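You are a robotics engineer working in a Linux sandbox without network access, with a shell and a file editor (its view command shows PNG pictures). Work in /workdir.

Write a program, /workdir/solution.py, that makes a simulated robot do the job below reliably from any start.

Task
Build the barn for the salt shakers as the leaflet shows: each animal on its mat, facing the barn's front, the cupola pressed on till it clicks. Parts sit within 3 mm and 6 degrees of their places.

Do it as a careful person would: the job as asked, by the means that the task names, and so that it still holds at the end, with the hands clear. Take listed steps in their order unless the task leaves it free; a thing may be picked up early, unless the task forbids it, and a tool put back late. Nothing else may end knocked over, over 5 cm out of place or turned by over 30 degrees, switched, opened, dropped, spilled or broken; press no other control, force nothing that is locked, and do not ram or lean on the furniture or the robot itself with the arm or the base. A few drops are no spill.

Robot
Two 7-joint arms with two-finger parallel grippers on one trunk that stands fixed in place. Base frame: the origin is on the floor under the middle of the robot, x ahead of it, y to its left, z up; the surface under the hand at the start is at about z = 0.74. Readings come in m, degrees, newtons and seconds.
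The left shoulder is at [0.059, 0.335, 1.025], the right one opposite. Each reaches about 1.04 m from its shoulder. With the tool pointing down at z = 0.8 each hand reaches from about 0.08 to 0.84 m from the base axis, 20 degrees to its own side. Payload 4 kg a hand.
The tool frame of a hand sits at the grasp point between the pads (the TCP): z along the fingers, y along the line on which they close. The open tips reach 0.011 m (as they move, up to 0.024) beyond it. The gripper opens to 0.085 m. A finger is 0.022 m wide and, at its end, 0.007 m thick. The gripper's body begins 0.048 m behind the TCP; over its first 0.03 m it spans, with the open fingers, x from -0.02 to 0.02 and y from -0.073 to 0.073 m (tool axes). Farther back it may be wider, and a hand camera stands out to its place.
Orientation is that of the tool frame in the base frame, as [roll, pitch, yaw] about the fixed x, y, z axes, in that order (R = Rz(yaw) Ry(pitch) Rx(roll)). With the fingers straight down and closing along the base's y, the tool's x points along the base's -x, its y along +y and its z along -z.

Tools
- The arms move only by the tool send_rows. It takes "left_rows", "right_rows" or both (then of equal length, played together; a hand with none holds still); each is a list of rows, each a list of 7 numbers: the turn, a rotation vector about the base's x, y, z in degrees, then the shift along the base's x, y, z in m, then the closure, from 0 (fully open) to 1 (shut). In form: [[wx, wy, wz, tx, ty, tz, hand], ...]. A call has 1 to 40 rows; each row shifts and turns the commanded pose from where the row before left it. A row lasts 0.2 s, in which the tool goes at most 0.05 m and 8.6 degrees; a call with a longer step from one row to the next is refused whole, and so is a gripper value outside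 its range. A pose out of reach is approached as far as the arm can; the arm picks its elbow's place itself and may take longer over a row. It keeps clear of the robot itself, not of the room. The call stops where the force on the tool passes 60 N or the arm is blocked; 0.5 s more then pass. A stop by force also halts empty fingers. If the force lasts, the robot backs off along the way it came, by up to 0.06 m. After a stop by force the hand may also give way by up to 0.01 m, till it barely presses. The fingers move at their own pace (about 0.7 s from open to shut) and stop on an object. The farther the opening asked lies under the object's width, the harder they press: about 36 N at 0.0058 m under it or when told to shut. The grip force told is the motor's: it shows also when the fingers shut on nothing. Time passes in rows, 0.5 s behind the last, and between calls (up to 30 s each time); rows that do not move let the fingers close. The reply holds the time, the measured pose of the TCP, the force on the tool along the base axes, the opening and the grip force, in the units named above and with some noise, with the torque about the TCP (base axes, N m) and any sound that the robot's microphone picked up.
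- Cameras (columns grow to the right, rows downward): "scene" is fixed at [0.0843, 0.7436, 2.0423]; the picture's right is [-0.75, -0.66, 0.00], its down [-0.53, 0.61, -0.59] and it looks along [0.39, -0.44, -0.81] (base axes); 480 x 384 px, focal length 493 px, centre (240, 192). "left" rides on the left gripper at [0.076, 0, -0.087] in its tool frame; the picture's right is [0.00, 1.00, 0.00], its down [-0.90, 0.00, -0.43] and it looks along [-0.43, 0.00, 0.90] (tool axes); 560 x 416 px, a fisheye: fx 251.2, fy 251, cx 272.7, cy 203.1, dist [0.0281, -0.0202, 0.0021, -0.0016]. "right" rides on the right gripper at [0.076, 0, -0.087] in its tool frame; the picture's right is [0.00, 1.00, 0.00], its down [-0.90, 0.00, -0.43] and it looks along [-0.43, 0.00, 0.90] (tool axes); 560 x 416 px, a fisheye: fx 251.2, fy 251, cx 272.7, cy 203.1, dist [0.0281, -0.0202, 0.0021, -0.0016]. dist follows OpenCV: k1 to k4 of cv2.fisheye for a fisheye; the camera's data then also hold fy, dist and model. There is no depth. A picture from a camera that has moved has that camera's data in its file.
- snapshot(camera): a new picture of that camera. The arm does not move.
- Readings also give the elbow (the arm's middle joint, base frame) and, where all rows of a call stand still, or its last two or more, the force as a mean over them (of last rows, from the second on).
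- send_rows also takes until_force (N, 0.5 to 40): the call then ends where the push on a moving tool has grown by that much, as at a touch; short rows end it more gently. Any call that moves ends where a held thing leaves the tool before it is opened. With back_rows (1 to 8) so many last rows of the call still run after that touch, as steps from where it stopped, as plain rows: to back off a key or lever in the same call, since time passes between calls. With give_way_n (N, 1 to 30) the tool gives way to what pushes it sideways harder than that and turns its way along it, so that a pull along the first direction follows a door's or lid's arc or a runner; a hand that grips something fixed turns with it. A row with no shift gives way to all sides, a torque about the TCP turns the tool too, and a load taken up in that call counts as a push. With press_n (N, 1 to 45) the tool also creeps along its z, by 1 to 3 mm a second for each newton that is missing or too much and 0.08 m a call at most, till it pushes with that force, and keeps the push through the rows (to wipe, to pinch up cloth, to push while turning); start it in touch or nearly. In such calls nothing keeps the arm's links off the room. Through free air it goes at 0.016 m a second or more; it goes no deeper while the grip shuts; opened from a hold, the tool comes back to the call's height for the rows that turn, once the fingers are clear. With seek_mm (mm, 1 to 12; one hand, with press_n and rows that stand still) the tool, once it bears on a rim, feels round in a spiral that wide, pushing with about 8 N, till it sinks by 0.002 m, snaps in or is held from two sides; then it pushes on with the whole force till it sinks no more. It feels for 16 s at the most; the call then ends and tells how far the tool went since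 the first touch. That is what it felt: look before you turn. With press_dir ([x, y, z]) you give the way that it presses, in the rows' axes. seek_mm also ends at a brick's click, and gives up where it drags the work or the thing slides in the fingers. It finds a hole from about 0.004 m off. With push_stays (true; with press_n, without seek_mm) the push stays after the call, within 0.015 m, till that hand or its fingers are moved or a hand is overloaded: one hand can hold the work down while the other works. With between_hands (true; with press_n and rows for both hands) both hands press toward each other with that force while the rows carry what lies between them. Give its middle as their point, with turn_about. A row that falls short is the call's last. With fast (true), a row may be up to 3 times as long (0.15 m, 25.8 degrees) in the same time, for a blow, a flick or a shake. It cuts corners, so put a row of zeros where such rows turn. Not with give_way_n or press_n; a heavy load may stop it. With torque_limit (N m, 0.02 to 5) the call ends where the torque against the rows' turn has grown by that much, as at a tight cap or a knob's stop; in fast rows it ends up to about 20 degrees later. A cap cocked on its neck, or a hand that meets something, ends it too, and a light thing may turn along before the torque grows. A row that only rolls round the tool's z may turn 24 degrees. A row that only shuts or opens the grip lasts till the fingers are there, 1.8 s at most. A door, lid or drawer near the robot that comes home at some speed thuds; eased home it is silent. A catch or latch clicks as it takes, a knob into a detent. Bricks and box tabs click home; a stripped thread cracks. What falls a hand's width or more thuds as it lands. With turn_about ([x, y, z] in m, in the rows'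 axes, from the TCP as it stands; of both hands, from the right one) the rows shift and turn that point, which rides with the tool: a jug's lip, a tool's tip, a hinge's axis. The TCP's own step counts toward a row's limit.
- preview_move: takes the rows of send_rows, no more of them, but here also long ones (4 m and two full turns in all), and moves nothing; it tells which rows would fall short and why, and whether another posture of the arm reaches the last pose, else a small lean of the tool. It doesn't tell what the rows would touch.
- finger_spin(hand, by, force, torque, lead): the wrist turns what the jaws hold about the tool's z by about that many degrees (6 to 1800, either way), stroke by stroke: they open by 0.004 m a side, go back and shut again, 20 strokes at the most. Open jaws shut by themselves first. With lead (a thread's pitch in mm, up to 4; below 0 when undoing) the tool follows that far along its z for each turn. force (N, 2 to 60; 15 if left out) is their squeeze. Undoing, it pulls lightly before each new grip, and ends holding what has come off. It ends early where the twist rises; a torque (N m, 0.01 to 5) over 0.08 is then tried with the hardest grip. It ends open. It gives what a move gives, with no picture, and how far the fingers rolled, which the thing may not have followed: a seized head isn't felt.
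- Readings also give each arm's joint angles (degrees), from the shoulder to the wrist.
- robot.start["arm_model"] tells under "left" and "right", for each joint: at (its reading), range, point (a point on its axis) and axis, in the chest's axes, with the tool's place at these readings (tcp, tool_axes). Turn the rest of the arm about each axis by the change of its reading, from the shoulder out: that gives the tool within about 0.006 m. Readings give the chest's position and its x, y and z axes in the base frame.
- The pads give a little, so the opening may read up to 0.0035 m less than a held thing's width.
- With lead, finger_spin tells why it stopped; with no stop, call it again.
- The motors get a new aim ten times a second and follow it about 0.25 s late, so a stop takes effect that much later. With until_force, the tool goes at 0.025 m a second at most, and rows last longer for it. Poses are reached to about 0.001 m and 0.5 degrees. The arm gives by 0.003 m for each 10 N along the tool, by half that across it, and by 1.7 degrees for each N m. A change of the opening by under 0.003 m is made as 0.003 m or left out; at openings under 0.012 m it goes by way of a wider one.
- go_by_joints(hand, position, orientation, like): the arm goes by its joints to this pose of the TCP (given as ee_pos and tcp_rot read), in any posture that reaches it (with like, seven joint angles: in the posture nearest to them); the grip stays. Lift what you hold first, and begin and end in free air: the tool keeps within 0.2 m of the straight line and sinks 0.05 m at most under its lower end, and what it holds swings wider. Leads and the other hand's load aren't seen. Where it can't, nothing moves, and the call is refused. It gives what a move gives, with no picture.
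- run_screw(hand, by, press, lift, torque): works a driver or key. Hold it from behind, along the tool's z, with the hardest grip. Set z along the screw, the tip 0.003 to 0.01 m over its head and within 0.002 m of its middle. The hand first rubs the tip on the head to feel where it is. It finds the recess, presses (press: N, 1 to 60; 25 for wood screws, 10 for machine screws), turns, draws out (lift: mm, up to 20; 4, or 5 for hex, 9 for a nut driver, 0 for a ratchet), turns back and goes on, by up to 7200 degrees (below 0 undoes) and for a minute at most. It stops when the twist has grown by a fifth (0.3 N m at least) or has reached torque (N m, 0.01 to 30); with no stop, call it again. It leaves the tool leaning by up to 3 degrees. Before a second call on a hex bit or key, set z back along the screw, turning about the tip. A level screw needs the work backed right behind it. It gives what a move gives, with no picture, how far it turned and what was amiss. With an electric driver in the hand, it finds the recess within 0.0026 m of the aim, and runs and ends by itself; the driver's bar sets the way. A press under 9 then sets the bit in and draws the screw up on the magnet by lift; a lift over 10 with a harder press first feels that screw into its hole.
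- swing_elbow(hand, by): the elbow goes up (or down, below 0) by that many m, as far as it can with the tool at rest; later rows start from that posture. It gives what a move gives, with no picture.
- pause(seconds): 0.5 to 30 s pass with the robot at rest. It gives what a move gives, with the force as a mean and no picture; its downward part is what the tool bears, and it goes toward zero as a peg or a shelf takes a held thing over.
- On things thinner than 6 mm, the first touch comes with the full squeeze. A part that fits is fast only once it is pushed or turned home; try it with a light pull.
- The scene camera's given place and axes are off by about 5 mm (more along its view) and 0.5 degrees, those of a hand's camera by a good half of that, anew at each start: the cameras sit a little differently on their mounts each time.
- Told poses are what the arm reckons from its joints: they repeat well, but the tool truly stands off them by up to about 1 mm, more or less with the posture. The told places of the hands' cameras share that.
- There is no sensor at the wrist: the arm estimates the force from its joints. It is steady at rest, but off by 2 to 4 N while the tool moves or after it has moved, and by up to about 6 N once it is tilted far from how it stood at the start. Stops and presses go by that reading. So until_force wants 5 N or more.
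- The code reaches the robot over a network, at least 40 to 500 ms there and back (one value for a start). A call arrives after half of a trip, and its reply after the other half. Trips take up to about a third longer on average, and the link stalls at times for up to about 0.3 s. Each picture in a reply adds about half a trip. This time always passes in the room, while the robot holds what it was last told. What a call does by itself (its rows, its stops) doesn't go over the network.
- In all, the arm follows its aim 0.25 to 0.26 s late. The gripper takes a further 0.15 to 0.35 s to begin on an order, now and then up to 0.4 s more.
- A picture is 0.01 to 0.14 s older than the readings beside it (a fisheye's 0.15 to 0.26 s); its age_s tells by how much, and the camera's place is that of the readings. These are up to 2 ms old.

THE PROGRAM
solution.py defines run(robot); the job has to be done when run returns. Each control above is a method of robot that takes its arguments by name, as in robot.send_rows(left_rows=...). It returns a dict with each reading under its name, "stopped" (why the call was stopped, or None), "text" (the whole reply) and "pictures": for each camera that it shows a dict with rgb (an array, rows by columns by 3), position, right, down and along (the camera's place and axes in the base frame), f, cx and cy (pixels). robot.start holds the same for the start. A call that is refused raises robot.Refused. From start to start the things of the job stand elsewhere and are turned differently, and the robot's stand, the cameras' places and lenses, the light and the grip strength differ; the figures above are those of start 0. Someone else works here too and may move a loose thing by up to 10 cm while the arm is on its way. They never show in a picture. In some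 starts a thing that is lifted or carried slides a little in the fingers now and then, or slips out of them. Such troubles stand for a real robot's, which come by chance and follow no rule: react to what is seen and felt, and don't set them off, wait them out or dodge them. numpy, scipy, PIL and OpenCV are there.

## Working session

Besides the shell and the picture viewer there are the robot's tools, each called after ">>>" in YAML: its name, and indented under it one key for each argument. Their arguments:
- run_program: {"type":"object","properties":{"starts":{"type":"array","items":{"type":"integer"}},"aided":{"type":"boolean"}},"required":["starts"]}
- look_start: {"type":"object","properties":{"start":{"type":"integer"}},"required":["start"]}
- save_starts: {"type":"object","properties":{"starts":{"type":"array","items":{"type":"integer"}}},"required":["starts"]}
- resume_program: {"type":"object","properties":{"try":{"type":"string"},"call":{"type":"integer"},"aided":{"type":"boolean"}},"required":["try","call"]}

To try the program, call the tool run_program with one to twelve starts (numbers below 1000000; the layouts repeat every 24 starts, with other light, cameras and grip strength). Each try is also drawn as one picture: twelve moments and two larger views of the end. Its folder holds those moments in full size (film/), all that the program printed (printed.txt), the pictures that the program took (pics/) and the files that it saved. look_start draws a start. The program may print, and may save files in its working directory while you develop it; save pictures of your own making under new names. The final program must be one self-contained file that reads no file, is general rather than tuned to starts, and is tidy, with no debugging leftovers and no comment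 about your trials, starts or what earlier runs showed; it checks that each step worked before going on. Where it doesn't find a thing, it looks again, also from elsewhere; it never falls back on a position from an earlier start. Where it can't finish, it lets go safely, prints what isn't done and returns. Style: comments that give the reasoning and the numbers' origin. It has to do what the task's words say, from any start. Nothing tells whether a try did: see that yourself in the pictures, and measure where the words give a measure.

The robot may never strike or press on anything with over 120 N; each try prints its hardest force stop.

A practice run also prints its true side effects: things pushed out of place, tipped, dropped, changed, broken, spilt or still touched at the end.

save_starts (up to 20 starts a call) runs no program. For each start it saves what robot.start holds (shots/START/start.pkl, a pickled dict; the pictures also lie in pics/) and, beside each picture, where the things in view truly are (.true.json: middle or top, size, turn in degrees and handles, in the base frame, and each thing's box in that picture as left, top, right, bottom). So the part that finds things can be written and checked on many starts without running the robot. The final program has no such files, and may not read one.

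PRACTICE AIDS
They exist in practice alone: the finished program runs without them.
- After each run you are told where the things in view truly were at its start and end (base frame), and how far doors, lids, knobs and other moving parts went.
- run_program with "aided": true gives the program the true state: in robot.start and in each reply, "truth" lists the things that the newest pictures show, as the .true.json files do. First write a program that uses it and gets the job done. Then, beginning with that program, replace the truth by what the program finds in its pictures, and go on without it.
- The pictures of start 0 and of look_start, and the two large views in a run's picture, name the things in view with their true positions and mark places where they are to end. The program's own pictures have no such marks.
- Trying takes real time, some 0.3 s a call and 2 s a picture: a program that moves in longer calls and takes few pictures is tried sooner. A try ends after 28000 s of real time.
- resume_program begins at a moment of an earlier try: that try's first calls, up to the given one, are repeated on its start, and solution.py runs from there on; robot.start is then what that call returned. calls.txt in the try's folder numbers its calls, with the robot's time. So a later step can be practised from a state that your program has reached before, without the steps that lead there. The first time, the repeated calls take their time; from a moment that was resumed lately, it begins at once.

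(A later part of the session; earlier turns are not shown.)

```bash
cd /workdir; cat src/c_vision.py src/d_search.py
```

```text
# ----------------------------------------------------------------------------
# Vision: draw the shapes where they are thought to be, and move them until the
# drawing's edges lie on the picture's. Edges are taken relative to the colours
# around them, so that neither exposure nor colour cast changes them.
# ----------------------------------------------------------------------------

FISHEYE_REACH = 1.10    # rad off the axis at which the fisheye's round frame begins


class Picture:
    """A hand camera's picture, with the true pose of the camera and what rode on the hand."""

    def __init__(self, data, camera, riders, blur=0.8):
        self.rgb = np.float32(data["rgb"])
        self.lens = {key: data[key] for key in ("f", "fy", "cx", "cy", "dist")}
        self.camera, self.riders, self.blur = camera, riders, blur

    def pixels(self, rays):
        """Where rays (in the camera's axes) meet the picture, and whether they do."""
        lens = self.lens
        off = np.hypot(rays[..., 0], rays[..., 1]) + 1e-9
        theta = np.arctan2(off, rays[..., 2])
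        bent = theta * np.polyval([*lens["dist"][::-1], 1], theta * theta) / off
        u, v = lens["f"] * bent * rays[..., 0] + lens["cx"] - 0.5, lens["fy"] * bent * rays[..., 1] + lens["cy"] - 0.5
        height, width = self.rgb.shape[:2]
        inside = (theta < FISHEYE_REACH) & (u > 1) & (v > 1) & (u < width - 2) & (v < height - 2)
        return np.float32(u), np.float32(v), inside

    def shows(self, points):
        return self.pixels(apply(inv(self.camera), points))[2]

    def move(self, by):
        """Take the picture to have been made from a slightly different pose."""
        self.camera, self.riders = by @ self.camera, [(shape, by @ T) for shape, T in self.riders]


class View:
    """A pinhole camera with square pixels of `pitch` rad; pixel (0, 0) looks along (left, top, 1)."""

    def __init__(self, eye, pitch, left, top, width, height):
        self.eye, self.pitch, self.left, self.top = eye, pitch, left, top
        self.width, self.height = width, height
        self.x = np.float32(left + pitch * np.arange(width))[None, :]
        self.y = np.float32(top + pitch * np.arange(height))[:, None]

    def finer(self, times):
        inset = self.pitch * (1 - 1 / times) / 2
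        return View(self.eye, self.pitch / times, self.left - inset, self.top - inset,
                    self.width * times, self.height * times)

    def rays(self):
        return np.dstack(np.broadcast_arrays(self.x, self.y, np.float32(1)))

    def window(self, points):
        """Rows and columns that cover points given in the view's axes, or None."""
        depth = points[:, 2]
        if depth.max() <= 1:
            return None
        if depth.min() <= 1:
            return slice(0, self.height), slice(0, self.width)
        at = (points[:, :2] / depth[:, None] - (self.left, self.top)) / self.pitch
        (c0, r0), (c1, r1) = np.maximum(at.min(0), 0), np.minimum(at.max(0) + 1, (self.width, self.height))
        return (slice(int(r0), int(r1)), slice(int(c0), int(c1))) if int(c0) < int(c1) and int(r0) < int(r1) else None

    def take(self, picture):
        """The picture as this view would have taken it, and where it has any."""
        u, v, inside = picture.pixels(self.rays() @ np.float32(self.eye[:3, :3].T @ picture.camera[:3, :3]))
        shrink = self.pitch * picture.lens["f"]
        rgb = cv2.GaussianBlur(picture.rgb, (0, 0), 0.35 * shrink) if shrink > 1.5 else picture.rgb
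        return cv2.remap(rgb, u, v, cv2.INTER_CUBIC, borderMode=cv2.BORDER_REPLICATE), inside


def aimed(origin, target):
    """A camera pose that looks at the target, with the world's up at the picture's top."""
    along = unit(target - origin)
    right = unit(np.cross(along + (1e-4, 0, 0), (0, 0, 1)))
    right = unit(right - along * (right @ along))
    return frame(origin, np.c_[right, np.cross(along, right), along])


def draw(view, things, ground=TABLE_GREY):
    """Colour, inverse depth and index (-1 for bare ground) of the (shape, pose) things."""
    size = view.height, view.width
    colour, light = np.empty((*size, 3), np.float32), np.ones(size, np.float32)
    colour[:] = ground
    near, owner = np.zeros(size, np.float32), np.full(size, -1, np.int16)
    for index, (shape, T) in enumerate(things):
        eye = inv(T) @ view.eye
        seen = inv(eye)
        if view.window(apply(seen, shape.corners)) is None:
            continue
        for solid in shape.solids:
            window = view.window(apply(seen, solid.corners))
            if window is None:
                continue
            x, y = view.x[:, window[1]], view.y[window[0]]
            if solid.paint:
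                rows, columns = np.nonzero(owner[window] == index)
                points = np.c_[x[0, columns], y[rows, 0], np.ones(len(rows))] / near[window][rows, columns, None]
                inside = solid.outside(apply(eye, points)) < 0
                colour[window][rows[inside], columns[inside]] = solid.colour
                continue
            hit = solid.cast(eye, x, y)
            if hit is not None:
                ahead = hit[0] > near[window]
                near[window][ahead], owner[window][ahead], colour[window][ahead] = hit[0][ahead], index, solid.colour
                # The room is lit from above: in the pictures an upright face has 0.68 of a top's brightness.
                light[window][ahead] = 0.68 + 0.32 * (hit[1](ahead) @ T[2, :3]) if shape.shaded else 1
    return colour * light[..., None], near, owner


# Brightness and two colour differences. Colour counts more, since shadows leave it alone.
OPPONENTS = np.float32([[1 / 3, 1 / 3, 1 / 3], [1.2, -1.2, 0], [0.5, 0.5, -1]])


def slopes(image):
    return [cv2.Sobel(image, cv2.CV_32F, *order, scale=1 / 8) for order in ((1, 0), (0, 1))]


def edges(rgb, blur):
    """Six gradients a pixel, scaled so that any clear edge has about the same strength."""
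    level = cv2.blur(cv2.blur(rgb, (21, 21)), (21, 21)) + 25       # the 25 keeps grain out of the blacks
    g = np.dstack([(s / level) @ OPPONENTS.T for s in slopes(cv2.GaussianBlur(rgb, (0, 0), blur))])
    return g / np.sqrt(cv2.GaussianBlur((g * g).sum(2), (0, 0), 2.5) + 0.025 ** 2)[..., None]


def grown(mask, by):
    return cv2.dilate(np.uint8(mask), cv2.getStructuringElement(cv2.MORPH_ELLIPSE, (2 * by + 1,) * 2)) > 0


def framing(picture, things, coarseness):
    """A view that holds what a picture shows of some things, or None. Coarseness 1 keeps the picture's detail."""
    points = np.concatenate([apply(T, shape.skin(12)) for shape, T in things])
    points = points[picture.shows(points)]
    if len(points) < 4:
        return None
    origin = picture.camera[:3, 3]
    towards = points - origin
    eye = aimed(origin, origin + (towards / np.linalg.norm(towards, axis=1, keepdims=True)).mean(0))
    local = apply(inv(eye), points)
    flat = np.clip(local[:, :2] / np.maximum(local[:, 2:], 1), -1.6, 1.6)
    pitch = coarseness / picture.lens["f"]
    margin = 8 * pitch + 0.02
    low, span = flat.min(0) - margin, np.ptp(flat, axis=0) + 2 * margin
    pitch = max(pitch, coarseness * math.sqrt(span.prod() / 150000))
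    return View(eye, pitch, *low, *(int(s / pitch) for s in span))


class Match:
    """The drawn edges of some things in one picture, as 3D points that can be moved over it."""

    CELL = 7    # px; within a cell the drawn and the seen edges are taken to differ by one factor

    def __init__(self, picture, things, others, coarseness):
        self.count = 0
        view = self.view = framing(picture, things, coarseness)
        if view is None:
            return
        times = int(np.clip(math.sqrt(120000 / (view.width * view.height)), 1, 3))
        colour, near, owner = draw(view.finer(times), things + others + picture.riders)
        size = view.width, view.height
        own = (owner >= 0) & (owner < len(things))
        own_near = cv2.resize(cv2.dilate(near * own, np.ones((times, times), np.uint8)), size, interpolation=cv2.INTER_NEAREST_EXACT)
        other_near = cv2.resize(near * ~own, size, interpolation=cv2.INTER_NEAREST_EXACT)
        rgb, inside = view.take(picture)
        # An edge moves with the surface in front. Where that is another thing's, it tells nothing of ours.
        spread = cv2.dilate(own_near, cv2.getStructuringElement(cv2.MORPH_ELLIPSE, (7, 7)))
        usable = (spread > 0) & ~grown((other_near > 1.04 * spread) & (spread > 0) | ~inside, 3)
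        self.rgb, self.drawn = rgb, cv2.resize(colour, size, interpolation=cv2.INTER_AREA)
        self.seen = edges(rgb, 0.8)
        drawn = edges(self.drawn, math.hypot(0.8, picture.blur / (view.pitch * picture.lens["f"])))
        strength = cv2.GaussianBlur((drawn * drawn).sum(2), (0, 0), 1)
        rows, columns = np.nonzero(usable & (strength > 0.15))
        self.count = len(rows)
        if self.count == 0:
            return
        self.edges = drawn[rows, columns]
        self.slopes = np.stack([s[rows, columns] for s in slopes(drawn)], -1)
        self.points = apply(view.eye, view.rays()[rows, columns] / spread[rows, columns, None])
        self.cells = np.unique(rows // self.CELL * 10000 + columns // self.CELL, return_inverse=True)[1]

    def compare(self, move):
        """The seen edges under the points after a move, and the points in the view's axes."""
        view = self.view
        local = apply(inv(view.eye) @ move, self.points)
        at = np.float32((local[:, :2] / local[:, 2:] - (view.left, view.top)) / view.pitch)
        at = np.pad(at, ((0, -len(at) % 64), (0, 0))).reshape(-1, 64, 2)
        seen = [cv2.remap(self.seen[..., k:k + 3], at, None, cv2.INTER_CUBIC) for k in (0, 3)]
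        return np.dstack(seen).reshape(-1, 6)[:self.count], local

    def step(self, move, pivot):
        """Gauss-Newton's matrix and right side for a further shift and turn in the axes of `pivot`."""
        seen, local = self.compare(move)
        cells = self.cells
        both, drawn2, seen2 = (np.bincount(cells, (a * b).sum(1)) for a, b in
                               ((seen, self.edges), (self.edges, self.edges), (seen, seen)))
        gain = np.clip(both / (drawn2 + 1e-9), 0, 1.5)
        misfit = (seen2 - gain * both) / np.bincount(cells)
        weight = (1 / (0.1 + np.maximum(misfit, 0)))[cells]
        gain = gain[cells]
        pivot = inv(self.view.eye) @ pivot
        axes = pivot[:3, :3].T
        motion = np.concatenate([np.broadcast_to(axes, (self.count, 3, 3)),
                                 np.cross(axes, (local - pivot[:3, 3])[:, None]) * (math.pi / 180)], 1)
        flow = (motion[..., :2] - motion[..., 2:] * (local[:, :2] / local[:, 2:])[:, None]) \
            / (local[:, 2, None, None] * self.view.pitch)
        J = (self.slopes @ flow.transpose(0, 2, 1) * (gain * np.sqrt(weight))[:, None, None]).reshape(-1, 6)
        residual = ((seen - gain[:, None] * self.edges) * np.sqrt(weight)[:, None]).ravel()
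        return J.T @ J, -J.T @ residual, (flow * flow).sum(2).mean(0) ** 0.5

    def sums(self, move):
        seen = self.compare(move)[0]
        return np.array([(seen * self.edges).sum(), (self.edges ** 2).sum(), (seen ** 2).sum()])


Fit = collections.namedtuple("Fit", "pose score")      # the score, from -1 to 1, tells how well the edges agree

ON_TABLE = (30, 30, 0, 0, 0, 30)
SHARED_PIXELS = 60      # neighbouring pixels err together: this many count as one measurement


def fit(parts, guess, pictures, others=(), freedom=ON_TABLE, pivot=None, levels=(3, 1.7, 1)):
    """Refine the pose of a rigid group of (shape, pose in the group) from coarse to fine. `freedom` holds the standard
    deviations of the guess, 0 for what is known: shifts along and turns about the axes of a pivot, by default level ones."""
    free = np.flatnonzero(freedom)
    prior = 1 / np.array(freedom, float)[free] ** 2
    T, gone, pivot = guess, np.zeros(6), pose(*guess[:3, 3]) if pivot is None else pivot
    for coarseness in levels:
        things = [(shape, T @ place) for shape, place in parts]
        matches = [m for m in (Match(p, things, list(others), coarseness) for p in pictures) if m.count > 20]
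        if not matches:
            return Fit(T, 0)
        drawn_at = inv(T)
        for _ in range(12):
            steps = [m.step(T @ drawn_at, pivot) for m in matches]
            H = sum(s[0] for s in steps)[np.ix_(free, free)] / SHARED_PIXELS + np.diag(prior)
            delta = np.zeros(6)
            delta[free] = np.linalg.solve(H, sum(s[1] for s in steps)[free] / SHARED_PIXELS - prior * gone[free])
            pixels = max(norm(s[2] * delta) for s in steps)
            delta *= min(1, 1.5 / (pixels + 1e-9))
            gone += delta
            T, pivot = pivot @ frame(delta[:3], spin(delta[3:])) @ inv(pivot) @ T, pivot @ pose(*delta[:3])
            if pixels < 0.03:
                break
    both, drawn2, seen2 = sum(m.sums(T @ drawn_at) for m in matches)
    return Fit(T, both / math.sqrt(drawn2 * seen2 + 1e-9))


# ----------------------------------------------------------------------------
# Search: slide drawings of a thing over a picture that has been bent into a
# view straight down. Such a view changes slowly with the thing's distance from
# the point under the camera and not at all with its bearing, so one set of
# drawings serves a whole ring of tiles.
# ----------------------------------------------------------------------------

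TILE = 80       # px; a drawing takes the middle half, which leaves half a tile to slide over


def overhead(origin, drop, grain, ahead, size):
    """A view straight down with pixels of `grain` mm at `drop` below, centred `ahead` along x."""
    half = grain * (size - 1) / 2
    return View(frame(origin, np.diag([1, -1, -1])), grain / drop, (ahead - half) / drop, -half / drop, size, size)


def spectrum(edge_image, weight):
    return fft.rfft2(np.dstack([edge_image, weight]).transpose(2, 0, 1))


def unexplained(picture, view, known):
    """The picture's edges in a view, less those that the known things account for."""
    rgb, inside = view.take(picture)
    colour, _, owner = draw(view, known + picture.riders)
    seen, drawn = edges(rgb, 1.0), edges(colour, 1.2)
    both, drawn2 = (cv2.GaussianBlur((e * drawn).sum(2), (0, 0), 1.5) for e in (seen, drawn))
    seen -= np.clip(both / (drawn2 + 0.02), 0, 1.5)[..., None] * drawn
    return seen * ~grown(~inside | (owner >= len(known)), 2)[..., None]


class Pattern:
    """The looks of a group of (shape, pose) parts in one way of resting on a ground of some colour."""

    def __init__(self, parts, rest, ground):
        corners = np.concatenate([apply(rest @ place, shape.corners) for shape, place in parts])
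        self.middle = (corners.min(0) + corners.max(0)) / 2
        self.radius = norm(np.ptp(corners, axis=0)) / 2
        self.parts, self.centred, self.ground = parts, shifted(rest, -self.middle), ground
        self.grain = max(2.2, self.radius / 20)
        self.turns = 24 if self.radius < 60 else 40
        # Tiles lie half a tile apart, or closer for a thing so tall that its looks change quickly.
        self.stride = TILE // 2 if np.ptp(corners[:, 2]) < 200 else 6
        self.drawn = {}

    def drawings(self, drop, ahead):
        """Spectra of the group's edges and outline, turned step by step, `ahead` of a camera."""
        if (drop, ahead) in self.drawn:
            return self.drawn[drop, ahead]
        view = overhead((0, 0, drop), drop, self.grain, ahead, TILE).finer(2)
        spectra = []
        for yaw in np.arange(self.turns) * 360 / self.turns:
            T = pose(ahead, yaw=yaw) @ self.centred
            colour, _, owner = draw(view, [(shape, T @ place) for shape, place in self.parts], self.ground)
            e = edges(cv2.resize(colour, (TILE, TILE), interpolation=cv2.INTER_AREA), 1.1)
            spectra.append(spectrum(e / norm(e), np.float32(grown(owner[::2, ::2] >= 0, 2))).conj())
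        return self.drawn.setdefault((drop, ahead), np.complex64(spectra))

    def sightings(self, picture, known, centre, reach):
        """(score, pose) of the best match in each tile of a picture within reach of a centre."""
        origin = picture.camera[:3, 3]
        drop, span = origin[2] - self.middle[2], self.grain * self.stride
        if drop < 60:
            return []
        # Look out to where the table is seen at 35 degrees.
        rings = int(min(1.4 * drop, norm(centre[:2] - origin[:2]) + reach) / span + 1.5)
        size = 2 * rings * self.stride + TILE
        seen = unexplained(picture, overhead(origin, drop, self.grain, 0, size), known)
        shifts = np.arange(-self.stride // 2, self.stride // 2 + 1)
        found = []
        for ring in range(rings):
            bearings = math.ceil(2 * math.pi * (ring + 0.3)) if ring else 1
            for bearing in np.arange(bearings) * 360 / bearings:
                tile = pose(*origin[:2], self.middle[2], bearing) @ pose(ring * span)
                if norm(tile[:2, 3] - centre[:2]) > reach + 0.7 * span or not picture.shows(tile[:3, 3]):
                    continue
                turn = tile[:2, :2].T          # the picture's rows run against y
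                start = (size - 1) / 2 + turn @ (np.array([ring * self.stride, 0]) - (TILE - 1) / 2)
                across, down = (cv2.warpAffine(seen[..., k:k + 3], np.c_[turn, start], (TILE, TILE),
                                               flags=cv2.INTER_LINEAR | cv2.WARP_INVERSE_MAP) for k in (0, 3))
                e = np.dstack([a * across + b * down for a, b in np.float32(turn.T)])
                product = spectrum(e, (e * e).sum(2)) * self.drawings(1.2 ** round(math.log(drop, 1.2)), ring * span)
                both, energy = (fft.irfft2(p)[:, shifts][:, :, shifts] for p in (product[:, :6].sum(1), product[:, 6]))
                score = both / np.sqrt(np.abs(energy) + 20)
                step, row, column = np.unravel_index(score.argmax(), score.shape)
                T = tile @ pose(self.grain * shifts[column], -self.grain * shifts[row], yaw=step * 360 / self.turns)
                if norm(T[:2, 3] - centre[:2]) < reach:
                    found.append((float(score.max()), T @ self.centred))
        return found


def candidates(parts, rests, pictures, known, centre, reach, ground=TABLE_GREY):
    """Likely poses, best first, each with the place of the camera that saw it.
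    A sighting counts more where another picture agrees with it."""
    found = []
    for rest in rests:
        pattern = Pattern(parts, rest, ground)
        found += [(score, index, T) for index, picture in enumerate(pictures)
                  for score, T in pattern.sightings(picture, known, centre, reach)]
    found = sorted(found, key=lambda f: -f[0])[:60]
    close = max(12, pattern.radius / 6)

    def backing(index, T):
        return max((s for s, i, U in found if i != index and norm(U[:3, 3] - T[:3, 3]) < close), default=0)
    kept = []
    for _, index, T in sorted(found, key=lambda f: -f[0] - 0.5 * backing(*f[1:])):
        if not any(within(T, U, close, 25) for U, _ in kept):
            kept.append((T, pictures[index].camera[:3, 3]))
    return kept


def presence(things, pictures, others, doubt=0):
    """How well (-1 to 1) the things account for what the others leave unexplained where they stand.
    The less of them the pictures show, the nearer this is to `doubt`."""
    sums = np.zeros(3)
    for picture in pictures:
        view = framing(picture, things, 1.5)
        if view is None:
            continue
        rgb, inside = view.take(picture)
        (without, _, hider), (colour, _, owner) = (draw(view, picture.riders + others + more) for more in ([], things))
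        seen, without, drawn = edges(rgb, 0.8), edges(without, 1.1), edges(colour, 1.1)
        change = ((drawn - without) ** 2).sum(2) > 0.05
        change &= ~grown(~inside | (owner >= 0) & (owner < len(picture.riders)), 2)
        seen, drawn = (seen - 0.8 * without)[change], (drawn - without)[change]
        sums += (seen * drawn).sum(), (seen * seen).sum(), (drawn * drawn).sum()
    # The 25 is the strength of a few mm of edge: a scrap that happens to fit proves nothing.
    return (sums[0] + 25 * doubt) / math.sqrt((sums[1] + 25) * (sums[2] + 25))
```

```bash
cd /workdir; cat src/e_arm.py
```

```text
# ----------------------------------------------------------------------------
# The arms: what they reach, how they get round things, and the calls that move them.
# ----------------------------------------------------------------------------


class Setback(Exception):
    """Something went wrong that a new look and another try may put right."""


class Missing(Setback):
    """A thing is not where it was thought to be. `last` is its last known pose, if it is not in the scene."""

    def __init__(self, name, why, last=None):
        super().__init__(f"the {name} {why}")
        self.name, self.last = name, last


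class Lost(Exception):
    """A part is not on the table any more, as far as all searching can tell."""


DOWN = pose(pitch=180)      # a tool that points down, with its camera on the robot's side
REACH = 731                 # shoulder to wrist; 735 would be the stretched arm
CRUISE_GAP = 20             # kept on the way: errors of a far look (3) and of a fast row (5), with room to spare
LOADED_GAP = 28             # and room for a load to slide down in the fingers
NARROW_GAP = 11             # those errors alone, for where there is no other way
NEAR_GAP = 3                # kept in slow, straight moves among things that were seen from close by


def coordinates(T, near):
    """Position, lean (a level rotation vector) and yaw of a tool, with the yaw within half a turn of `near`."""
    axis = np.cross((0, 0, -1), T[:3, 2])
    lean = axis / (norm(axis) + 1e-12) * angle((0, 0, -1), T[:3, 2])
    yaw = heading(spin(-lean) @ T[:3, :3] @ DOWN[:3, :3])
    return np.array([*T[:3, 3], *lean[:2], near + wrap(yaw - near)])


def tool_at(c):
    return frame(c[:3], spin((c[3], c[4], 0))) @ pose(yaw=c[5]) @ DOWN


class Arm:
    """An arm's geometry, reckoned with the elbow up. The robot swings it outward, which only gives more room."""

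    def __init__(self, side):
        self.sign = 1 if side == "left" else -1
        self.shoulder = np.array([59, 335 * self.sign, 1025])
        self.home = pose(370, 490 * self.sign, 1110, 150 * self.sign) @ DOWN     # over the top of anything on the table

    def wrist(self, T):
        """The wrist's centre, from the shoulder."""
        return T[:3, 3] - WRIST_BACK * T[:3, 2] - self.shoulder

    def joints(self, T):
        x, y, z = self.wrist(T)
        span = min(max(math.hypot(x, y, z), 200), UPPER_ARM + FOREARM - 1e-6)
        bearing, rise = math.degrees(math.atan2(y, x)), math.degrees(math.atan2(z, math.hypot(x, y)))
        j2 = 90 - rise - math.degrees(math.acos((UPPER_ARM ** 2 + span ** 2 - FOREARM ** 2) / (2 * UPPER_ARM * span)))
        j4 = math.degrees(math.acos((span ** 2 - UPPER_ARM ** 2 - FOREARM ** 2) / (2 * UPPER_ARM * FOREARM)))
        R = pose(yaw=bearing, pitch=j2 + j4)[:3, :3].T @ T[:3, :3]
        j5, j6, j7 = (math.degrees(math.atan2(*p)) for p in
                      ((R[1, 2], R[0, 2]), (math.hypot(R[0, 2], R[1, 2]), R[2, 2]), (-R[2, 1], R[2, 0])))
        return [-self.sign * bearing, j2, 0, j4, self.sign * j5, j6, self.sign * j7]

    def ease(self, T):
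        """1 for a pose well within all limits, 0 at the edge of one, below 0 beyond it. The joints' ranges are
        cut by what the elbow's outward swing takes; the wrist stays off the trunk and over the table."""
        wrist = self.wrist(T)
        span, (x, y, _) = norm(wrist), wrist + self.shoulder
        if span > REACH:
            return -1
        j5, j6, j7 = self.joints(T)[4:]
        return min(1, (REACH - span) / 50, (span - 280) / 50, (x - 220) / 50, (630 - abs(y)) / 40, (y * self.sign + 260) / 80,
                   (125 - abs(j5)) / 30, (j6 - 10) / 15, (113 - j6) / 10, (j7 + 150) / 25, (172 - j7) / 25)

    def links(self, T):
        j1, j2, _, j4 = self.joints(T)[:4]
        upper = pose(*self.shoulder, -self.sign * j1, j2)
        return list(zip(LINKS, (upper, upper @ pose(z=UPPER_ARM, pitch=j4))))

    def coordinates(self, T, j7=None):
        """A tool's coordinates, with the yaw counted in whole turns as the last joint has to make them."""
        j1, *_, usual = self.joints(T)
        return coordinates(T, self.sign * (180 - j1 - (usual if j7 is None else j7)))

    def leg(self, a, b, step):
        """Poses between two sets of coordinates, drawn in toward the shoulder where they are out of reach."""
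        count = math.ceil(max(norm((b - a)[:3]) / step, (norm((b - a)[3:5]) + abs(b[5] - a[5])) / 8))
        poses = [tool_at(a + (b - a) * (i + 1) / count) for i in range(count)]
        return [shifted(T, self.wrist(T) * min(REACH / norm(self.wrist(T)) - 1, 0)) for T in poses]

    def route(self, start, goal, body, room, cruising, j7=None):
        """The lowest clear way, as three lists of poses: straight up, across, straight down. None if there is none."""
        a, b = self.coordinates(start, j7), self.coordinates(goal)
        rising, sinking = (min(NEAR_GAP, room.gap(body(T), NEAR_GAP + 1) - 1) for T in (start, goal))

        def clear(poses, gap):
            return all(room.clears(body(T), gap) and self.joints(T)[5] < 115 and norm(self.wrist(T)) > 255 for T in poses)
        for level in np.arange(min(a[2], b[2]), max(a[2], b[2]) + 250, 25):
            top, over = (np.r_[c[:2], max(c[2], level), c[3:]] for c in (a, b))
            up, across, down = self.leg(a, top, 15), self.leg(top, over, 36), self.leg(over, b, 15)
            if clear((up[-1:] or [start]) + across[::-1], cruising) and clear(up, rising) and clear(down, sinking):
                return up, across, down
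        return None


class Link:
    """The line to the robot, with its latest readings."""

    def __init__(self, robot):
        self.robot, self.reading = robot, robot.start
        self.clicks = 0

    def call(self, control, **arguments):
        try:
            self.reading = getattr(self.robot, control)(**arguments)
        except self.robot.Refused as refusal:
            raise Setback(f"the robot refused {control}: {refusal}") from None
        self.clicks += any(line.startswith("heard") and ("snap" in line or "click" in line)
                           for line in self.reading["text"].splitlines())
        return self.reading


class Hand:
    """One hand: its commanded pose and opening, its camera, and the thing that it holds."""

    def __init__(self, link, side):
        self.link, self.side, self.arm = link, side, Arm(side)
        self.aim, self.opening = self.pose, OPEN
        self.mount = MOUNT
        self.load = self.grasp = None       # the name of what it holds, and how

    def read(self, key):
        return self.link.reading[f"{self.side}_{key}"]

    @property
    def pose(self):
        return pose(*np.multiply(self.read("ee_pos"), 1000), *self.read("tcp_rot")[::-1])

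    @property
    def width(self):
        return min(1000 * self.read("width"), OPEN)

    @property
    def flipped(self):
        """Whether the wrist has bent through straight to its other side, where its joints' stops are not as reckoned."""
        return self.read("joint angles")[5] < 0

    @property
    def held(self):
        """The load's pose in the tool frame."""
        return inv(self.grasp.tool)

    def body(self, T, width=None, load=None):
        """All that moves with the tool, at a pose of it: as it is now, or with another opening and (shape, pose) load."""
        if width is None:
            width, load = self.width, self.load and (SHAPES[self.load], self.held)
        things = [(gripper(round(width)), T), (WRIST, T), *self.arm.links(T)]
        return [(load[0], T @ load[1]), *things] if load else things

    def check_load(self, path=()):
        """The thinnest thing held is 3 thick, so fingers that are nearer than 1.2 are empty.
        On a path, the hand goes on for about two rows after it has lost its load."""
        if self.load and self.width < 1.2:
            name, self.load, path = self.load, None, path or [self.pose]
            row = np.argmin([apart(T, self.pose)[0] for T in path])
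            raise Missing(name, "has slipped out of the fingers", path[max(row - 2, 0)] @ self.held)

    def send(self, path, **options):
        """Go through poses, one a row, and tell why the move was stopped, or None."""
        closure = min(max(1 - self.opening / OPEN, 0), 1)
        rows = [[*turn_between(A, B), *(B[:3, 3] - A[:3, 3]) / 1000, closure] for A, B in zip([self.aim, *path], path)]
        for first in range(0, len(rows), 40):
            reply = self.link.call("send_rows", **{f"{self.side}_rows": np.array(rows[first:first + 40]).tolist()}, **options)
            self.aim = self.pose if reply["stopped"] else path[:first + 40][-1]
            if "left the tool" in (reply["stopped"] or ""):
                self.link.call("pause", seconds=1)      # the fingers take 0.7 s to shut
            self.check_load(path)
            if reply["stopped"]:
                return reply["stopped"]
        return None

    def follow(self, path):
        """Go through free air and come to rest; three still rows let the lag run out."""
        goal = path[-1]
        for _ in range(3):
            stopped = self.send([*path, goal, goal, goal])
            if stopped:
                raise Setback(f"the {self.side} hand was stopped: {stopped}")
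            off, turned = apart(self.pose, goal)
            if off < 1.6 and turned < 0.8:
                return
            self.aim = self.pose
            if off > 12 or turned > 6:
                break
            path = between(self.aim, goal, 10, 4)
        raise Setback(f"the {self.side} hand stays {off:.0f} mm and {turned:.0f} degrees off its aim")

    def move(self, goal, step=20):
        self.follow(between(self.aim, goal, step, step / 5))

    def feel(self, path, force=7):
        """Go slowly along a straight path until the tool meets something; tell whether it did.
        The force reading wanders by 2 to 4 N in a move, so less than 7 would stop it for nothing."""
        start, way = self.aim, path[-1][:3, 3] - self.aim[:3, 3]
        if not self.send([*path, path[-1]], until_force=force):
            return False
        # After a touch the commanded pose lies on the path, as far along as the tool got.
        self.aim = shifted(start, way * ((self.pose - start)[:3, 3] @ way) / (way @ way))
        return True

    def press(self, force, **options):
        """Push straight down for three seconds."""
        self.send([self.aim] * 15, press_n=force, press_dir=[0, 0, -1], **options)
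        self.aim = self.pose

    def rise(self):
        """Go straight up to the height of the home, or as far as the arm can."""
        self.send(between(self.aim, raised(self.aim, max(self.arm.home[2, 3] - self.aim[2, 3], 1)), 40, 8))

    def unfold(self):
        """Go home by the joints, elbow up. That way is not straight, so the hand has to be high up."""
        home = self.arm.home
        self.link.call("go_by_joints", hand=self.side, position=(home[:3, 3] / 1000).tolist(), like=self.arm.joints(home),
                       orientation=Rotation.from_matrix(home[:3, :3]).as_euler("xyz", degrees=True).tolist())
        self.aim = self.pose

    def open_to(self, opening):
        """An opening of 0 grips: the fingers stop on what is between them."""
        self.opening = opening
        self.send([self.aim])

    def snapshot(self):
        """The camera's data, and the tool's pose that goes with them."""
        data = self.link.robot.snapshot(camera=self.side)["pictures"][self.side]
        u, _, v = np.linalg.svd(np.c_[data["right"], data["down"], data["along"]])
        return data, frame(1000 * np.array(data["position"]), u @ v) @ inv(MOUNT)

    def picture(self, shot=None):
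        data, tool = shot or self.snapshot()
        return Picture(data, tool @ self.mount, [(gripper(round(self.width)), tool)])

    def calibrate(self, shots):
        """Find how the camera sits from the open fingers, which stay put in pictures while all else blurs away."""
        data = {**shots[0][0], "rgb": np.mean([data["rgb"] for data, _ in shots], axis=0)}
        found = fit([(gripper(OPEN), np.eye(4))], DOWN, [Picture(data, DOWN @ MOUNT, [])],
                    freedom=(3, 3, 3, 1, 1, 1), levels=(8, 4, 2, 1))
        self.mount = inv(found.pose) @ DOWN @ MOUNT
```

```bash
cd /workdir; cat src/f_grasps.py
```

```text
# ----------------------------------------------------------------------------
# Grasps, in each thing's own frame.
# ----------------------------------------------------------------------------

FEEL_FROM = 8       # a felt grasp is approached to this height, and from there straight down


class Grasp(collections.namedtuple("Grasp", "tool width cost up settled", defaults=(None, None))):
    """The tool's pose with the fingers shut on a width. A felt grasp takes a thing by so little that its depth
    is found by touch; `up` is the way out of it. One that tips the thing as it closes turns into `settled`."""

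    @property
    def felt(self):
        return self.up is not None

    def ready(self, rise=FEEL_FROM):
        return shifted(self.tool, rise * self.up) if self.felt else self.tool


FROM_ABOVE, ALL_ROUND = range(-90, 91, 15), range(-180, 180, 20)


def bites(centre, width, past, turns=(0,), sides=(0,), leans=FROM_ABOVE, cost=0):
    """Grasps whose fingertips go `past` a centre, closing along y turned by `turns` and tipped by `sides`."""
    return [Grasp(pose(*centre, turn, roll=side) @ pose(pitch=-lean) @ pose(yaw=flip) @ DOWN @ pose(z=past - tip_reach(width)),
                  width, cost + abs(side) / 40 + abs(lean) / 300)
            for turn, side, lean, flip in itertools.product(turns, sides, leans, (0, 180))]


def pinches(top, width, depth, leans, cost=0):
    """Felt grasps that close along x, with the pads' lowest edge at a depth under the level frame `top`
    and the middle of what they touch right under it. The pads' ends are flat to 7.9 either side;
    as they lean, that middle moves out to their low corner."""
    grasps = []
    for lean, flip in itertools.product(leans, (90, -90)):
        tips = top @ pose(z=-depth, roll=lean) @ pose(y=7.9 * np.sign(lean))
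        tips = shifted(tips, -top[:3, 1] * (inv(top) @ tips)[1, 3] * max(1 - abs(lean) / (4.5 * depth), 0))
        grasps.append(Grasp(tips @ pose(yaw=flip) @ DOWN @ pose(z=-tip_reach(width)), width, cost + abs(lean) / 60, top[:3, 2]))
    return grasps


def plate_bites(offsets, heights, thickness):
    """Bites on a plate's faces, with the fingertips down to one of some heights: the first is the firmest."""
    return [grasp for x in offsets for rank, z in enumerate(heights)
            for grasp in bites((x, 0, z + 7), thickness, 7, cost=abs(x) / 100 + 0.3 * rank)]


def tipping_bites(offsets, z, top, thickness):
    """Bites that tip a plate about its foot, as its slots allow, which gains 7 of reach for each degree.
    Tipped about any other line, it would jerk the loose rack and topple its neighbours."""
    return [Grasp(pose(roll=side) @ bite.tool, thickness + 2 * top * math.sin(math.radians(abs(side))),
                  bite.cost + 0.6 + abs(side) / 6, settled=bite)
            for bite in plate_bites(offsets, (z,), thickness) for side in (-10, -6, 6, 10)]


def vane_pinches(roll):
    """The lying vane's collar is 6.2 over the table. Pads that keep to the stem's side of it leave the arrow free
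    for the other hand. Where something stands in their way, the collar's other side or the arrow's ends have to do."""
    return (pinches(pose(z=-5.5, roll=-roll), 12, 6.4, (-8, 0, 8))
            + pinches(pose(z=1, roll=-roll), 12, 5.8, (-32, -20, 20, 32), cost=0.3)
            + pinches(pose(z=5.5, roll=-roll), 12, 4.9, (-8, 0, 8), cost=0.6)
            + pinches(pose(z=ARROW_Z, roll=-roll), 52.2, 2.4, (-10, 0, 10), cost=1.4))


VANE_ROLL = 100         # it lies on its collar and the edge of its arrow
GRASPS = {
    # The base has nothing to hold but the 74.2 between two slots; the fingers go 6.4 into them.
    BASE: [grasp for x in (0, -STALL, STALL) for grasp in
           pinches(pose(x), 74.2, 6.3, range(-36, 37, 6), cost=1.5 * abs(x) / STALL)],
    BACK_WALL: plate_bites((0, -30, 30, -60, 60, -90, 90), (56, 68), 8) + tipping_bites((0, -30, 30, -60, 60), 68, 89, 8),
    END_WALL: plate_bites((0, -18, 18), (62, 72), 8),
    DIVIDER: plate_bites((0, -14, 14), (22, 35), 8),
    # A gate's faces leave the fingers little room beside the animal. By its ends it is taken from the front, away from the walls.
    GATE: plate_bites((0, -19, 19, -23, 23), (6, 17), 6) + bites((0, -7, 15), 67.6, 9, turns=(90,), leans=(*FROM_ABOVE, -7, 7, -11, 11)),
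    GABLE: plate_bites((0,), (72, 82), 6) + tipping_bites((0,), 82, 108.5, 6),
    RAIL: plate_bites((0, -12, 12, -16, 16, -68, 68), (3, 9), 6),
    LOFT: bites((0, 0, 13), 10, 10, turns=(90,)) + bites((0, 0, 16), 10, 8, turns=(90,), cost=0.3)
    + bites((0, 0, 16), 40, 8, cost=0.9),
    ROOF: bites((0, 0, 130), 32, 10, turns=(90,)) + bites((0, 0, 133), 32, 7, turns=(0, 90), cost=0.2)
    + bites((0, 0, 135), 32, 5, turns=(0, 90), cost=0.5),
    # The knuckles stand 32 proud of the pads and the walls only 37 from a mat's middle: outer animals go by the head.
    COW: bites((0, 5, 30.2), 29.5, 12, turns=(90,)) + bites((0, -17.9, 46.4), 23.7, 5, sides=(18,))
    + bites((0, -17.9, 46.4), 23.7, 9, sides=(18,), cost=-0.2),
    PIG: bites((0, 2, 22.8), 30, 15, turns=(90,)) + bites((0, 2, 22.8), 30, 7, turns=(90,), cost=0.3),
    RABBIT: bites((0, -5.7, 66), 19.6, 15, turns=(90,)) + bites((0, -5.7, 66), 19.6, 7, turns=(90,), cost=0.3)
    + bites((0, -7.5, 59), 5.8, 8, sides=(-15,), cost=0.8),
    HEN: bites((0, -12.8, 54.6), 15.8, 15, turns=(90,)) + bites((0, -12.8, 54.6), 15.8, 7, turns=(90,), cost=0.3),
    OWL: bites((0, 2.5, 27.4), 40.4, 13, turns=(90,)) + bites((0, 2.5, 27.4), 40.4, 5, turns=(90,), cost=0.3)
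    + bites((0, 0, 50), 34.7, 3, turns=(90, 60, 120), cost=0.8),
    CUPOLA: bites((0, 0, 23), 32, 16, turns=range(0, 180, 30)),
    # Lying, the vane is taken by its collar; standing, by its stem with the arrow between the pads, or else by the arrow.
    VANE: vane_pinches(VANE_ROLL) + vane_pinches(-VANE_ROLL) + bites((0, 0, 13), 5.4, 5) + bites((-15, 0, ARROW_Z), 3, 8, cost=1.5)
    + bites((-19, 0, ARROW_Z), 3, 6, cost=1.7) + bites((17, 0, ARROW_Z), 3, 7, cost=2),
}


def edge_pinches(spots, thickness):
    """A plate that lies flat is taken by two opposite edges, at spots (x, z, width, turn from the plate's x)."""
    return [grasp for (x, z, width, turn), side in itertools.product(spots, (1, -1)) for grasp in
            pinches(pose(x, side * thickness / 2, z, roll=-90 * side) @ pose(yaw=turn), width, thickness, (-20, 0, 20))]


def rim_bites(spots, thickness):
    """A plate that leans on something is taken by whichever edge stands free, at spots (x, z)."""
    return [grasp for x, z in spots for grasp in bites((x, 0, z), thickness, 6, leans=ALL_ROUND, cost=0.5)]


def clasps(shape, centre):
    """Bites from all sides on a rounded thing, wherever the pads meet it at nearly opposite points."""
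    grasps, skin = [], shape.skin(2.5)
    for bite in bites(centre, OPEN, 6, range(0, 180, 45), range(-60, 91, 30), ALL_ROUND):
        tips = bite.tool @ pose(z=tip_reach(OPEN))
        points = apply(inv(tips), skin)
        points = points[(np.abs(points[:, 0]) < 11) & (points[:, 2] < 0)]
        low, high = points[:, 1].min(), points[:, 1].max()
        a, b = points[points[:, 1] < low + 1].mean(0), points[points[:, 1] > high - 1].mean(0)
        askew, width = angle(b - a, (0, 1, 0)), high - low
        # Within 15 degrees the pads hold even if their friction is only 0.3.
        if askew < 15 and width < 72 and max(a[2], b[2]) < -2:
            grasps.append(Grasp(tips @ pose(y=(low + high) / 2, z=-tip_reach(width)), width, 0.5 + askew / 15))
    return grasps


@functools.lru_cache(maxsize=None)
def spare_grasps(shape):
    """More grasps, for a thing that has fallen. Plates wider than the hand have only their tabs to pinch."""
    if shape in (*ANIMALS.values(), CUPOLA):
        return clasps(shape, shape.skin(2.5).mean(0))
    return {
        BACK_WALL: edge_pinches([(x, -13, 30, 0) for x in (-STALL, STALL)], 8)
        + rim_bites([(-116, 45), (116, 45), (0, 12), (0, 77)], 8),
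        END_WALL: edge_pinches([(0, z, 72, 0) for z in (30, 45)], 8) + rim_bites([(-24, 45), (24, 45), (0, 4)], 8),
        DIVIDER: edge_pinches([(0, z, 72, 0) for z in (12, 25)], 8) + rim_bites([(-24, 25), (24, 25), (0, 4)], 8),
        GATE: edge_pinches([(0, 12, 67.6, 0), (-27, 14, 28, 90), (27, 14, 28, 90)], 6) + rim_bites([(-22, 14), (22, 14), (0, 2)], 6),
        GABLE: edge_pinches([(x, -13, 30, 0) for x in (-50, 50)], 6) + rim_bites([(-70, 35), (70, 35), (0, 12)], 6),
        RAIL: edge_pinches([(x, 11, 22, 90) for x in (0, -77, 77)], 6) + rim_bites([(-73, 11), (73, 11), (0, 8)], 6),
        LOFT: [grasp for x, y in ((-126, 0), (126, 0), (0, -39), (0, 39)) for grasp in
               bites((x, y, -6), LOFT_THICK, 6, sides=(90,), leans=ALL_ROUND, cost=-1.5)],
        ROOF: [grasp for x in (-EAVE_X, EAVE_X) for y in (-36, 0, 36) for grasp in
               bites((x, y, 6), 16, 3, turns=(90,), leans=ALL_ROUND, cost=0.5)],
        VANE: rim_bites([(-20, ARROW_Z), (18, ARROW_Z)], 3),
    }.get(shape, [])


# ----------------------------------------------------------------------------
# The choice of hand and grasp.
# ----------------------------------------------------------------------------

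Access = collections.namedtuple("Access", "opening margin retreat")
# A hand's share of a carry: it takes the thing to the goal with this index, or to a meeting, where it hands it over.
Plan = collections.namedtuple("Plan", "cost hand grasp goal meeting then", defaults=(None, None))

CLEAR = 16          # lifted by this, a part's tabs (10) are well out of their slots
HOVER = 26          # and from this height they still clear them after a slide in the fingers
LEAST_GAP = 1.5     # three times what a close look errs by


def bare_hand(tool, width):
    return [(gripper(round(width)), tool), (WRIST, tool)]


def access(name, T, grasp, room):
    """How the fingers best get to and from a grasp on a thing at T, or None: their opening, the
    least gap on the way, and how far back along the tool the hand is free to open fully."""
    tool, itself = T @ grasp.ready(), Room([] if name == "base" else [(SHAPES[name], T)])

    def hand(width, back):
        return bare_hand(tool @ pose(z=-back), width)
    # Shut to within 2 of the thing on either side, the fingers must not have met another part of it yet.
    if not (itself.clears(hand(grasp.width + 4, 0), 1) and room.clears(hand(grasp.width, 0), 0)):
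        return None
    margin, opening = 0, None
    # Under 13 the gripper would open by way of a wider opening. The base's slots leave 1 of play a side.
    for width in (76.3,) if name == "base" else np.clip(grasp.width + np.array([7, 10, 14, 20]), 13, OPEN):
        way = [part for back in (0, 8, 18, 30, 45) for part in hand(width, back)]
        least = itself.gap(way, room.gap(way, 8))
        if least > margin:
            margin, opening = least, width
    retreat = next((back for back in (70, 90, 120) if opening and room.clears(hand(OPEN, back), 15)), None)
    return Access(opening, margin, retreat) if retreat else None


def tightness(way, least=LEAST_GAP):
    return (max(7 - way.margin, 0) / 4) ** 2 if way and way.margin > least else math.inf


def effort(arm, tool):
    """What speaks against working with the tool there: little ease, or much lean."""
    lean = angle(tool[:3, 2], (0, 0, -1))
    if lean > 66 or arm.ease(tool) < 0:
        return math.inf
    ease = min(arm.ease(tool), arm.ease(raised(tool, 30)), arm.ease(tool @ pose(z=-70)) + 0.1)
    return 1 - ease + (lean / 50) ** 2 if ease >= 0 else math.inf


def hover(name, goal, room):
    """Where a thing waits over its goal: a little to one side if it would else brush past a neighbour."""
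    def clearance(T):
        return room.gap([(SHAPES[name], T)], 5.5)
    return max((raised(goal, HOVER) @ pose(x, y) for x, y in ((0, 0), (0, -7), (7, 0), (-7, 0), (0, 7))), key=clearance)


class Carry:
    """The ways to carry a thing from its start to one of some goals. A holder has it in its fingers already."""

    def __init__(self, hands, name, start, goals, room, grasps=None, holder=None, least=LEAST_GAP):
        self.hands, self.name, self.start, self.goals, self.room, self.holder = hands, name, start, goals, room, holder
        self.grasps = ([holder.grasp._replace(up=None)] if holder else []) + (grasps or GRASPS[SHAPES[name]])
        self.tightness = functools.lru_cache(maxsize=None)(lambda index, number: tightness(
            access(name, start if number is None else goals[number], self.grasps[index], room), least))

    def takings(self):
        """(cost, grasp's index, hand) wherever a hand reaches a grasp at the start."""
        if self.holder:
            yield 0, 0, self.holder
            return
        for (index, grasp), hand in itertools.product(enumerate(self.grasps), self.hands):
            tool = self.start @ grasp.tool
            cost = grasp.cost + effort(hand.arm, tool)
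            if cost < math.inf:
                # Stretched farther than 815, an arm may be blocked when it tries to raise the base's 5 N.
                yield cost + 4 * (self.name == "base" and norm((tool[:3, 3] - hand.arm.shoulder)[:2]) > 815), index, hand

    def passable(self, hand, grasp, start, end):
        body = functools.partial(hand.body, width=grasp.width, load=(SHAPES[self.name], inv(grasp.tool)))
        return hand.arm.route(start @ grasp.tool, end @ grasp.tool, body, self.room, LOADED_GAP) is not None

    def direct(self):
        """The best plan for one hand, or None."""
        options = [(cost + effort(hand.arm, goal @ self.grasps[index].tool), index, number, hand)
                   for cost, index, hand in self.takings() for number, goal in enumerate(self.goals)]
        best, plan = math.inf, None
        for cost, index, number, hand in sorted(options, key=lambda option: option[0]):
            if cost >= best:
                break
            cost += self.tightness(index, None)
            if cost < best and cost + self.tightness(index, number) < best and self.passable(
                    hand, self.grasps[index], raised(self.start, CLEAR), hover(self.name, self.goals[number], self.room)):
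                best = cost + self.tightness(index, number)
                plan = Plan(best, hand, self.grasps[index], number)
        return plan

    def relayed(self, spots):
        """A plan in which one hand picks the thing up and the other takes it over above one of some spots, or None."""
        puttings = [(grasp.cost + effort(hand.arm, goal @ grasp.tool), index, number, hand)
                    for index, grasp in enumerate(self.grasps) if not (grasp.felt or grasp.settled)
                    for number, goal in enumerate(self.goals) for hand in self.hands]

        def best(options, tight):
            reached = sorted((option for option in options if option[0] < math.inf), key=lambda option: option[0])
            rated = ((option[0] + tight(*option[1:-1]), *option[1:]) for option in reached[:400])
            return list(itertools.islice((option for option in rated if option[0] < math.inf), 80))
        pairs = []
        for (taking, first, giver), (putting, second, number, taker) in itertools.product(
                best(self.takings(), lambda index: self.tightness(index, None)), best(puttings, self.tightness)):
            # The wrists need some 65 degrees between them; beyond 125 the tools would have to lean too far.
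            spread = angle(self.grasps[first].tool[:3, 2], self.grasps[second].tool[:3, 2])
            if giver is not taker and 65 < spread < 125:
                pairs.append((taking + putting + (spread / 70) ** 2, first, second, number, giver, taker))
        crowding = functools.lru_cache(maxsize=None)(lambda i, j: self.crowding(self.grasps[i], self.grasps[j]))
        roomy = ((cost + crowding(first, second), first, second, *rest)
                 for cost, first, second, *rest in sorted(pairs, key=lambda pair: pair[0])[:600])
        roomy = itertools.islice((pair for pair in roomy if pair[0] < math.inf), 40)
        for cost, first, second, number, giver, taker in sorted(roomy, key=lambda pair: pair[0]):
            plan = Plan(cost, giver, self.grasps[first], number, None, Plan(cost, taker, self.grasps[second], number))
            meeting = self.meeting(plan, spots)
            if meeting is not None:
                return plan._replace(meeting=meeting)
        return None

    def crowding(self, given, taken):
        """What speaks against both hands holding the thing at once: one has to get in, and the other out."""
        cost = tightness(access(self.name, np.eye(4), taken, Room(bare_hand(given.tool, given.width))))
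        if cost == math.inf:
            return cost
        return cost + tightness(access(self.name, np.eye(4), given._replace(up=None), Room(bare_hand(taken.tool, taken.width))))

    def meeting(self, plan, spots):
        """The thing's pose for a handover: low over free table, with each hand coming down from its own side."""
        shares, shape = (plan, plan.then), SHAPES[self.name]
        a, b = (share.grasp.tool[:3, 2] for share in shares)
        up, leftward = -unit(a + b), plan.hand.arm.sign * unit(b - a)
        square = inv(frame(shape.middle, np.c_[np.cross(leftward, up), leftward, up]))
        options = []
        for yaw, pitch, roll in itertools.product((0, -30, 30, -60, 60), (0, -25), (0, -20, 20)):
            turned = pose(yaw=yaw, pitch=pitch, roll=roll) @ square
            lowest = TABLE_Z - apply(turned, shape.corners)[:, 2].min()
            for (crowded, x, y), high in itertools.product(spots, (70, 140, 230)):
                T = shifted(turned, (x, y, lowest + high))
                cost = crowded / 2 + high / 150 + effort(plan.hand.arm, T @ plan.grasp.tool)
                if cost < math.inf:
                    options.append((cost + effort(plan.then.hand.arm, T @ plan.then.grasp.tool), len(options), T))
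        for _, _, T in sorted(option for option in options if option[0] < math.inf)[:150]:
            there, back = ([share.hand.body(T @ share.grasp.tool @ pose(z=-by), OPEN) for share in shares] for by in (0, 70))
            if (self.room.clears([(shape, T), *there[0], *there[1], *back[0], *back[1]], LOADED_GAP)
                    and Room(there[0][2:]).clears(there[1], 40) and Room(there[1][2:]).clears(there[0], 40)
                    and self.passable(plan.hand, plan.grasp, raised(self.start, CLEAR), T)
                    and self.passable(plan.then.hand, plan.then.grasp, T, hover(self.name, self.goals[plan.goal], self.room))):
                return T
        return None
```

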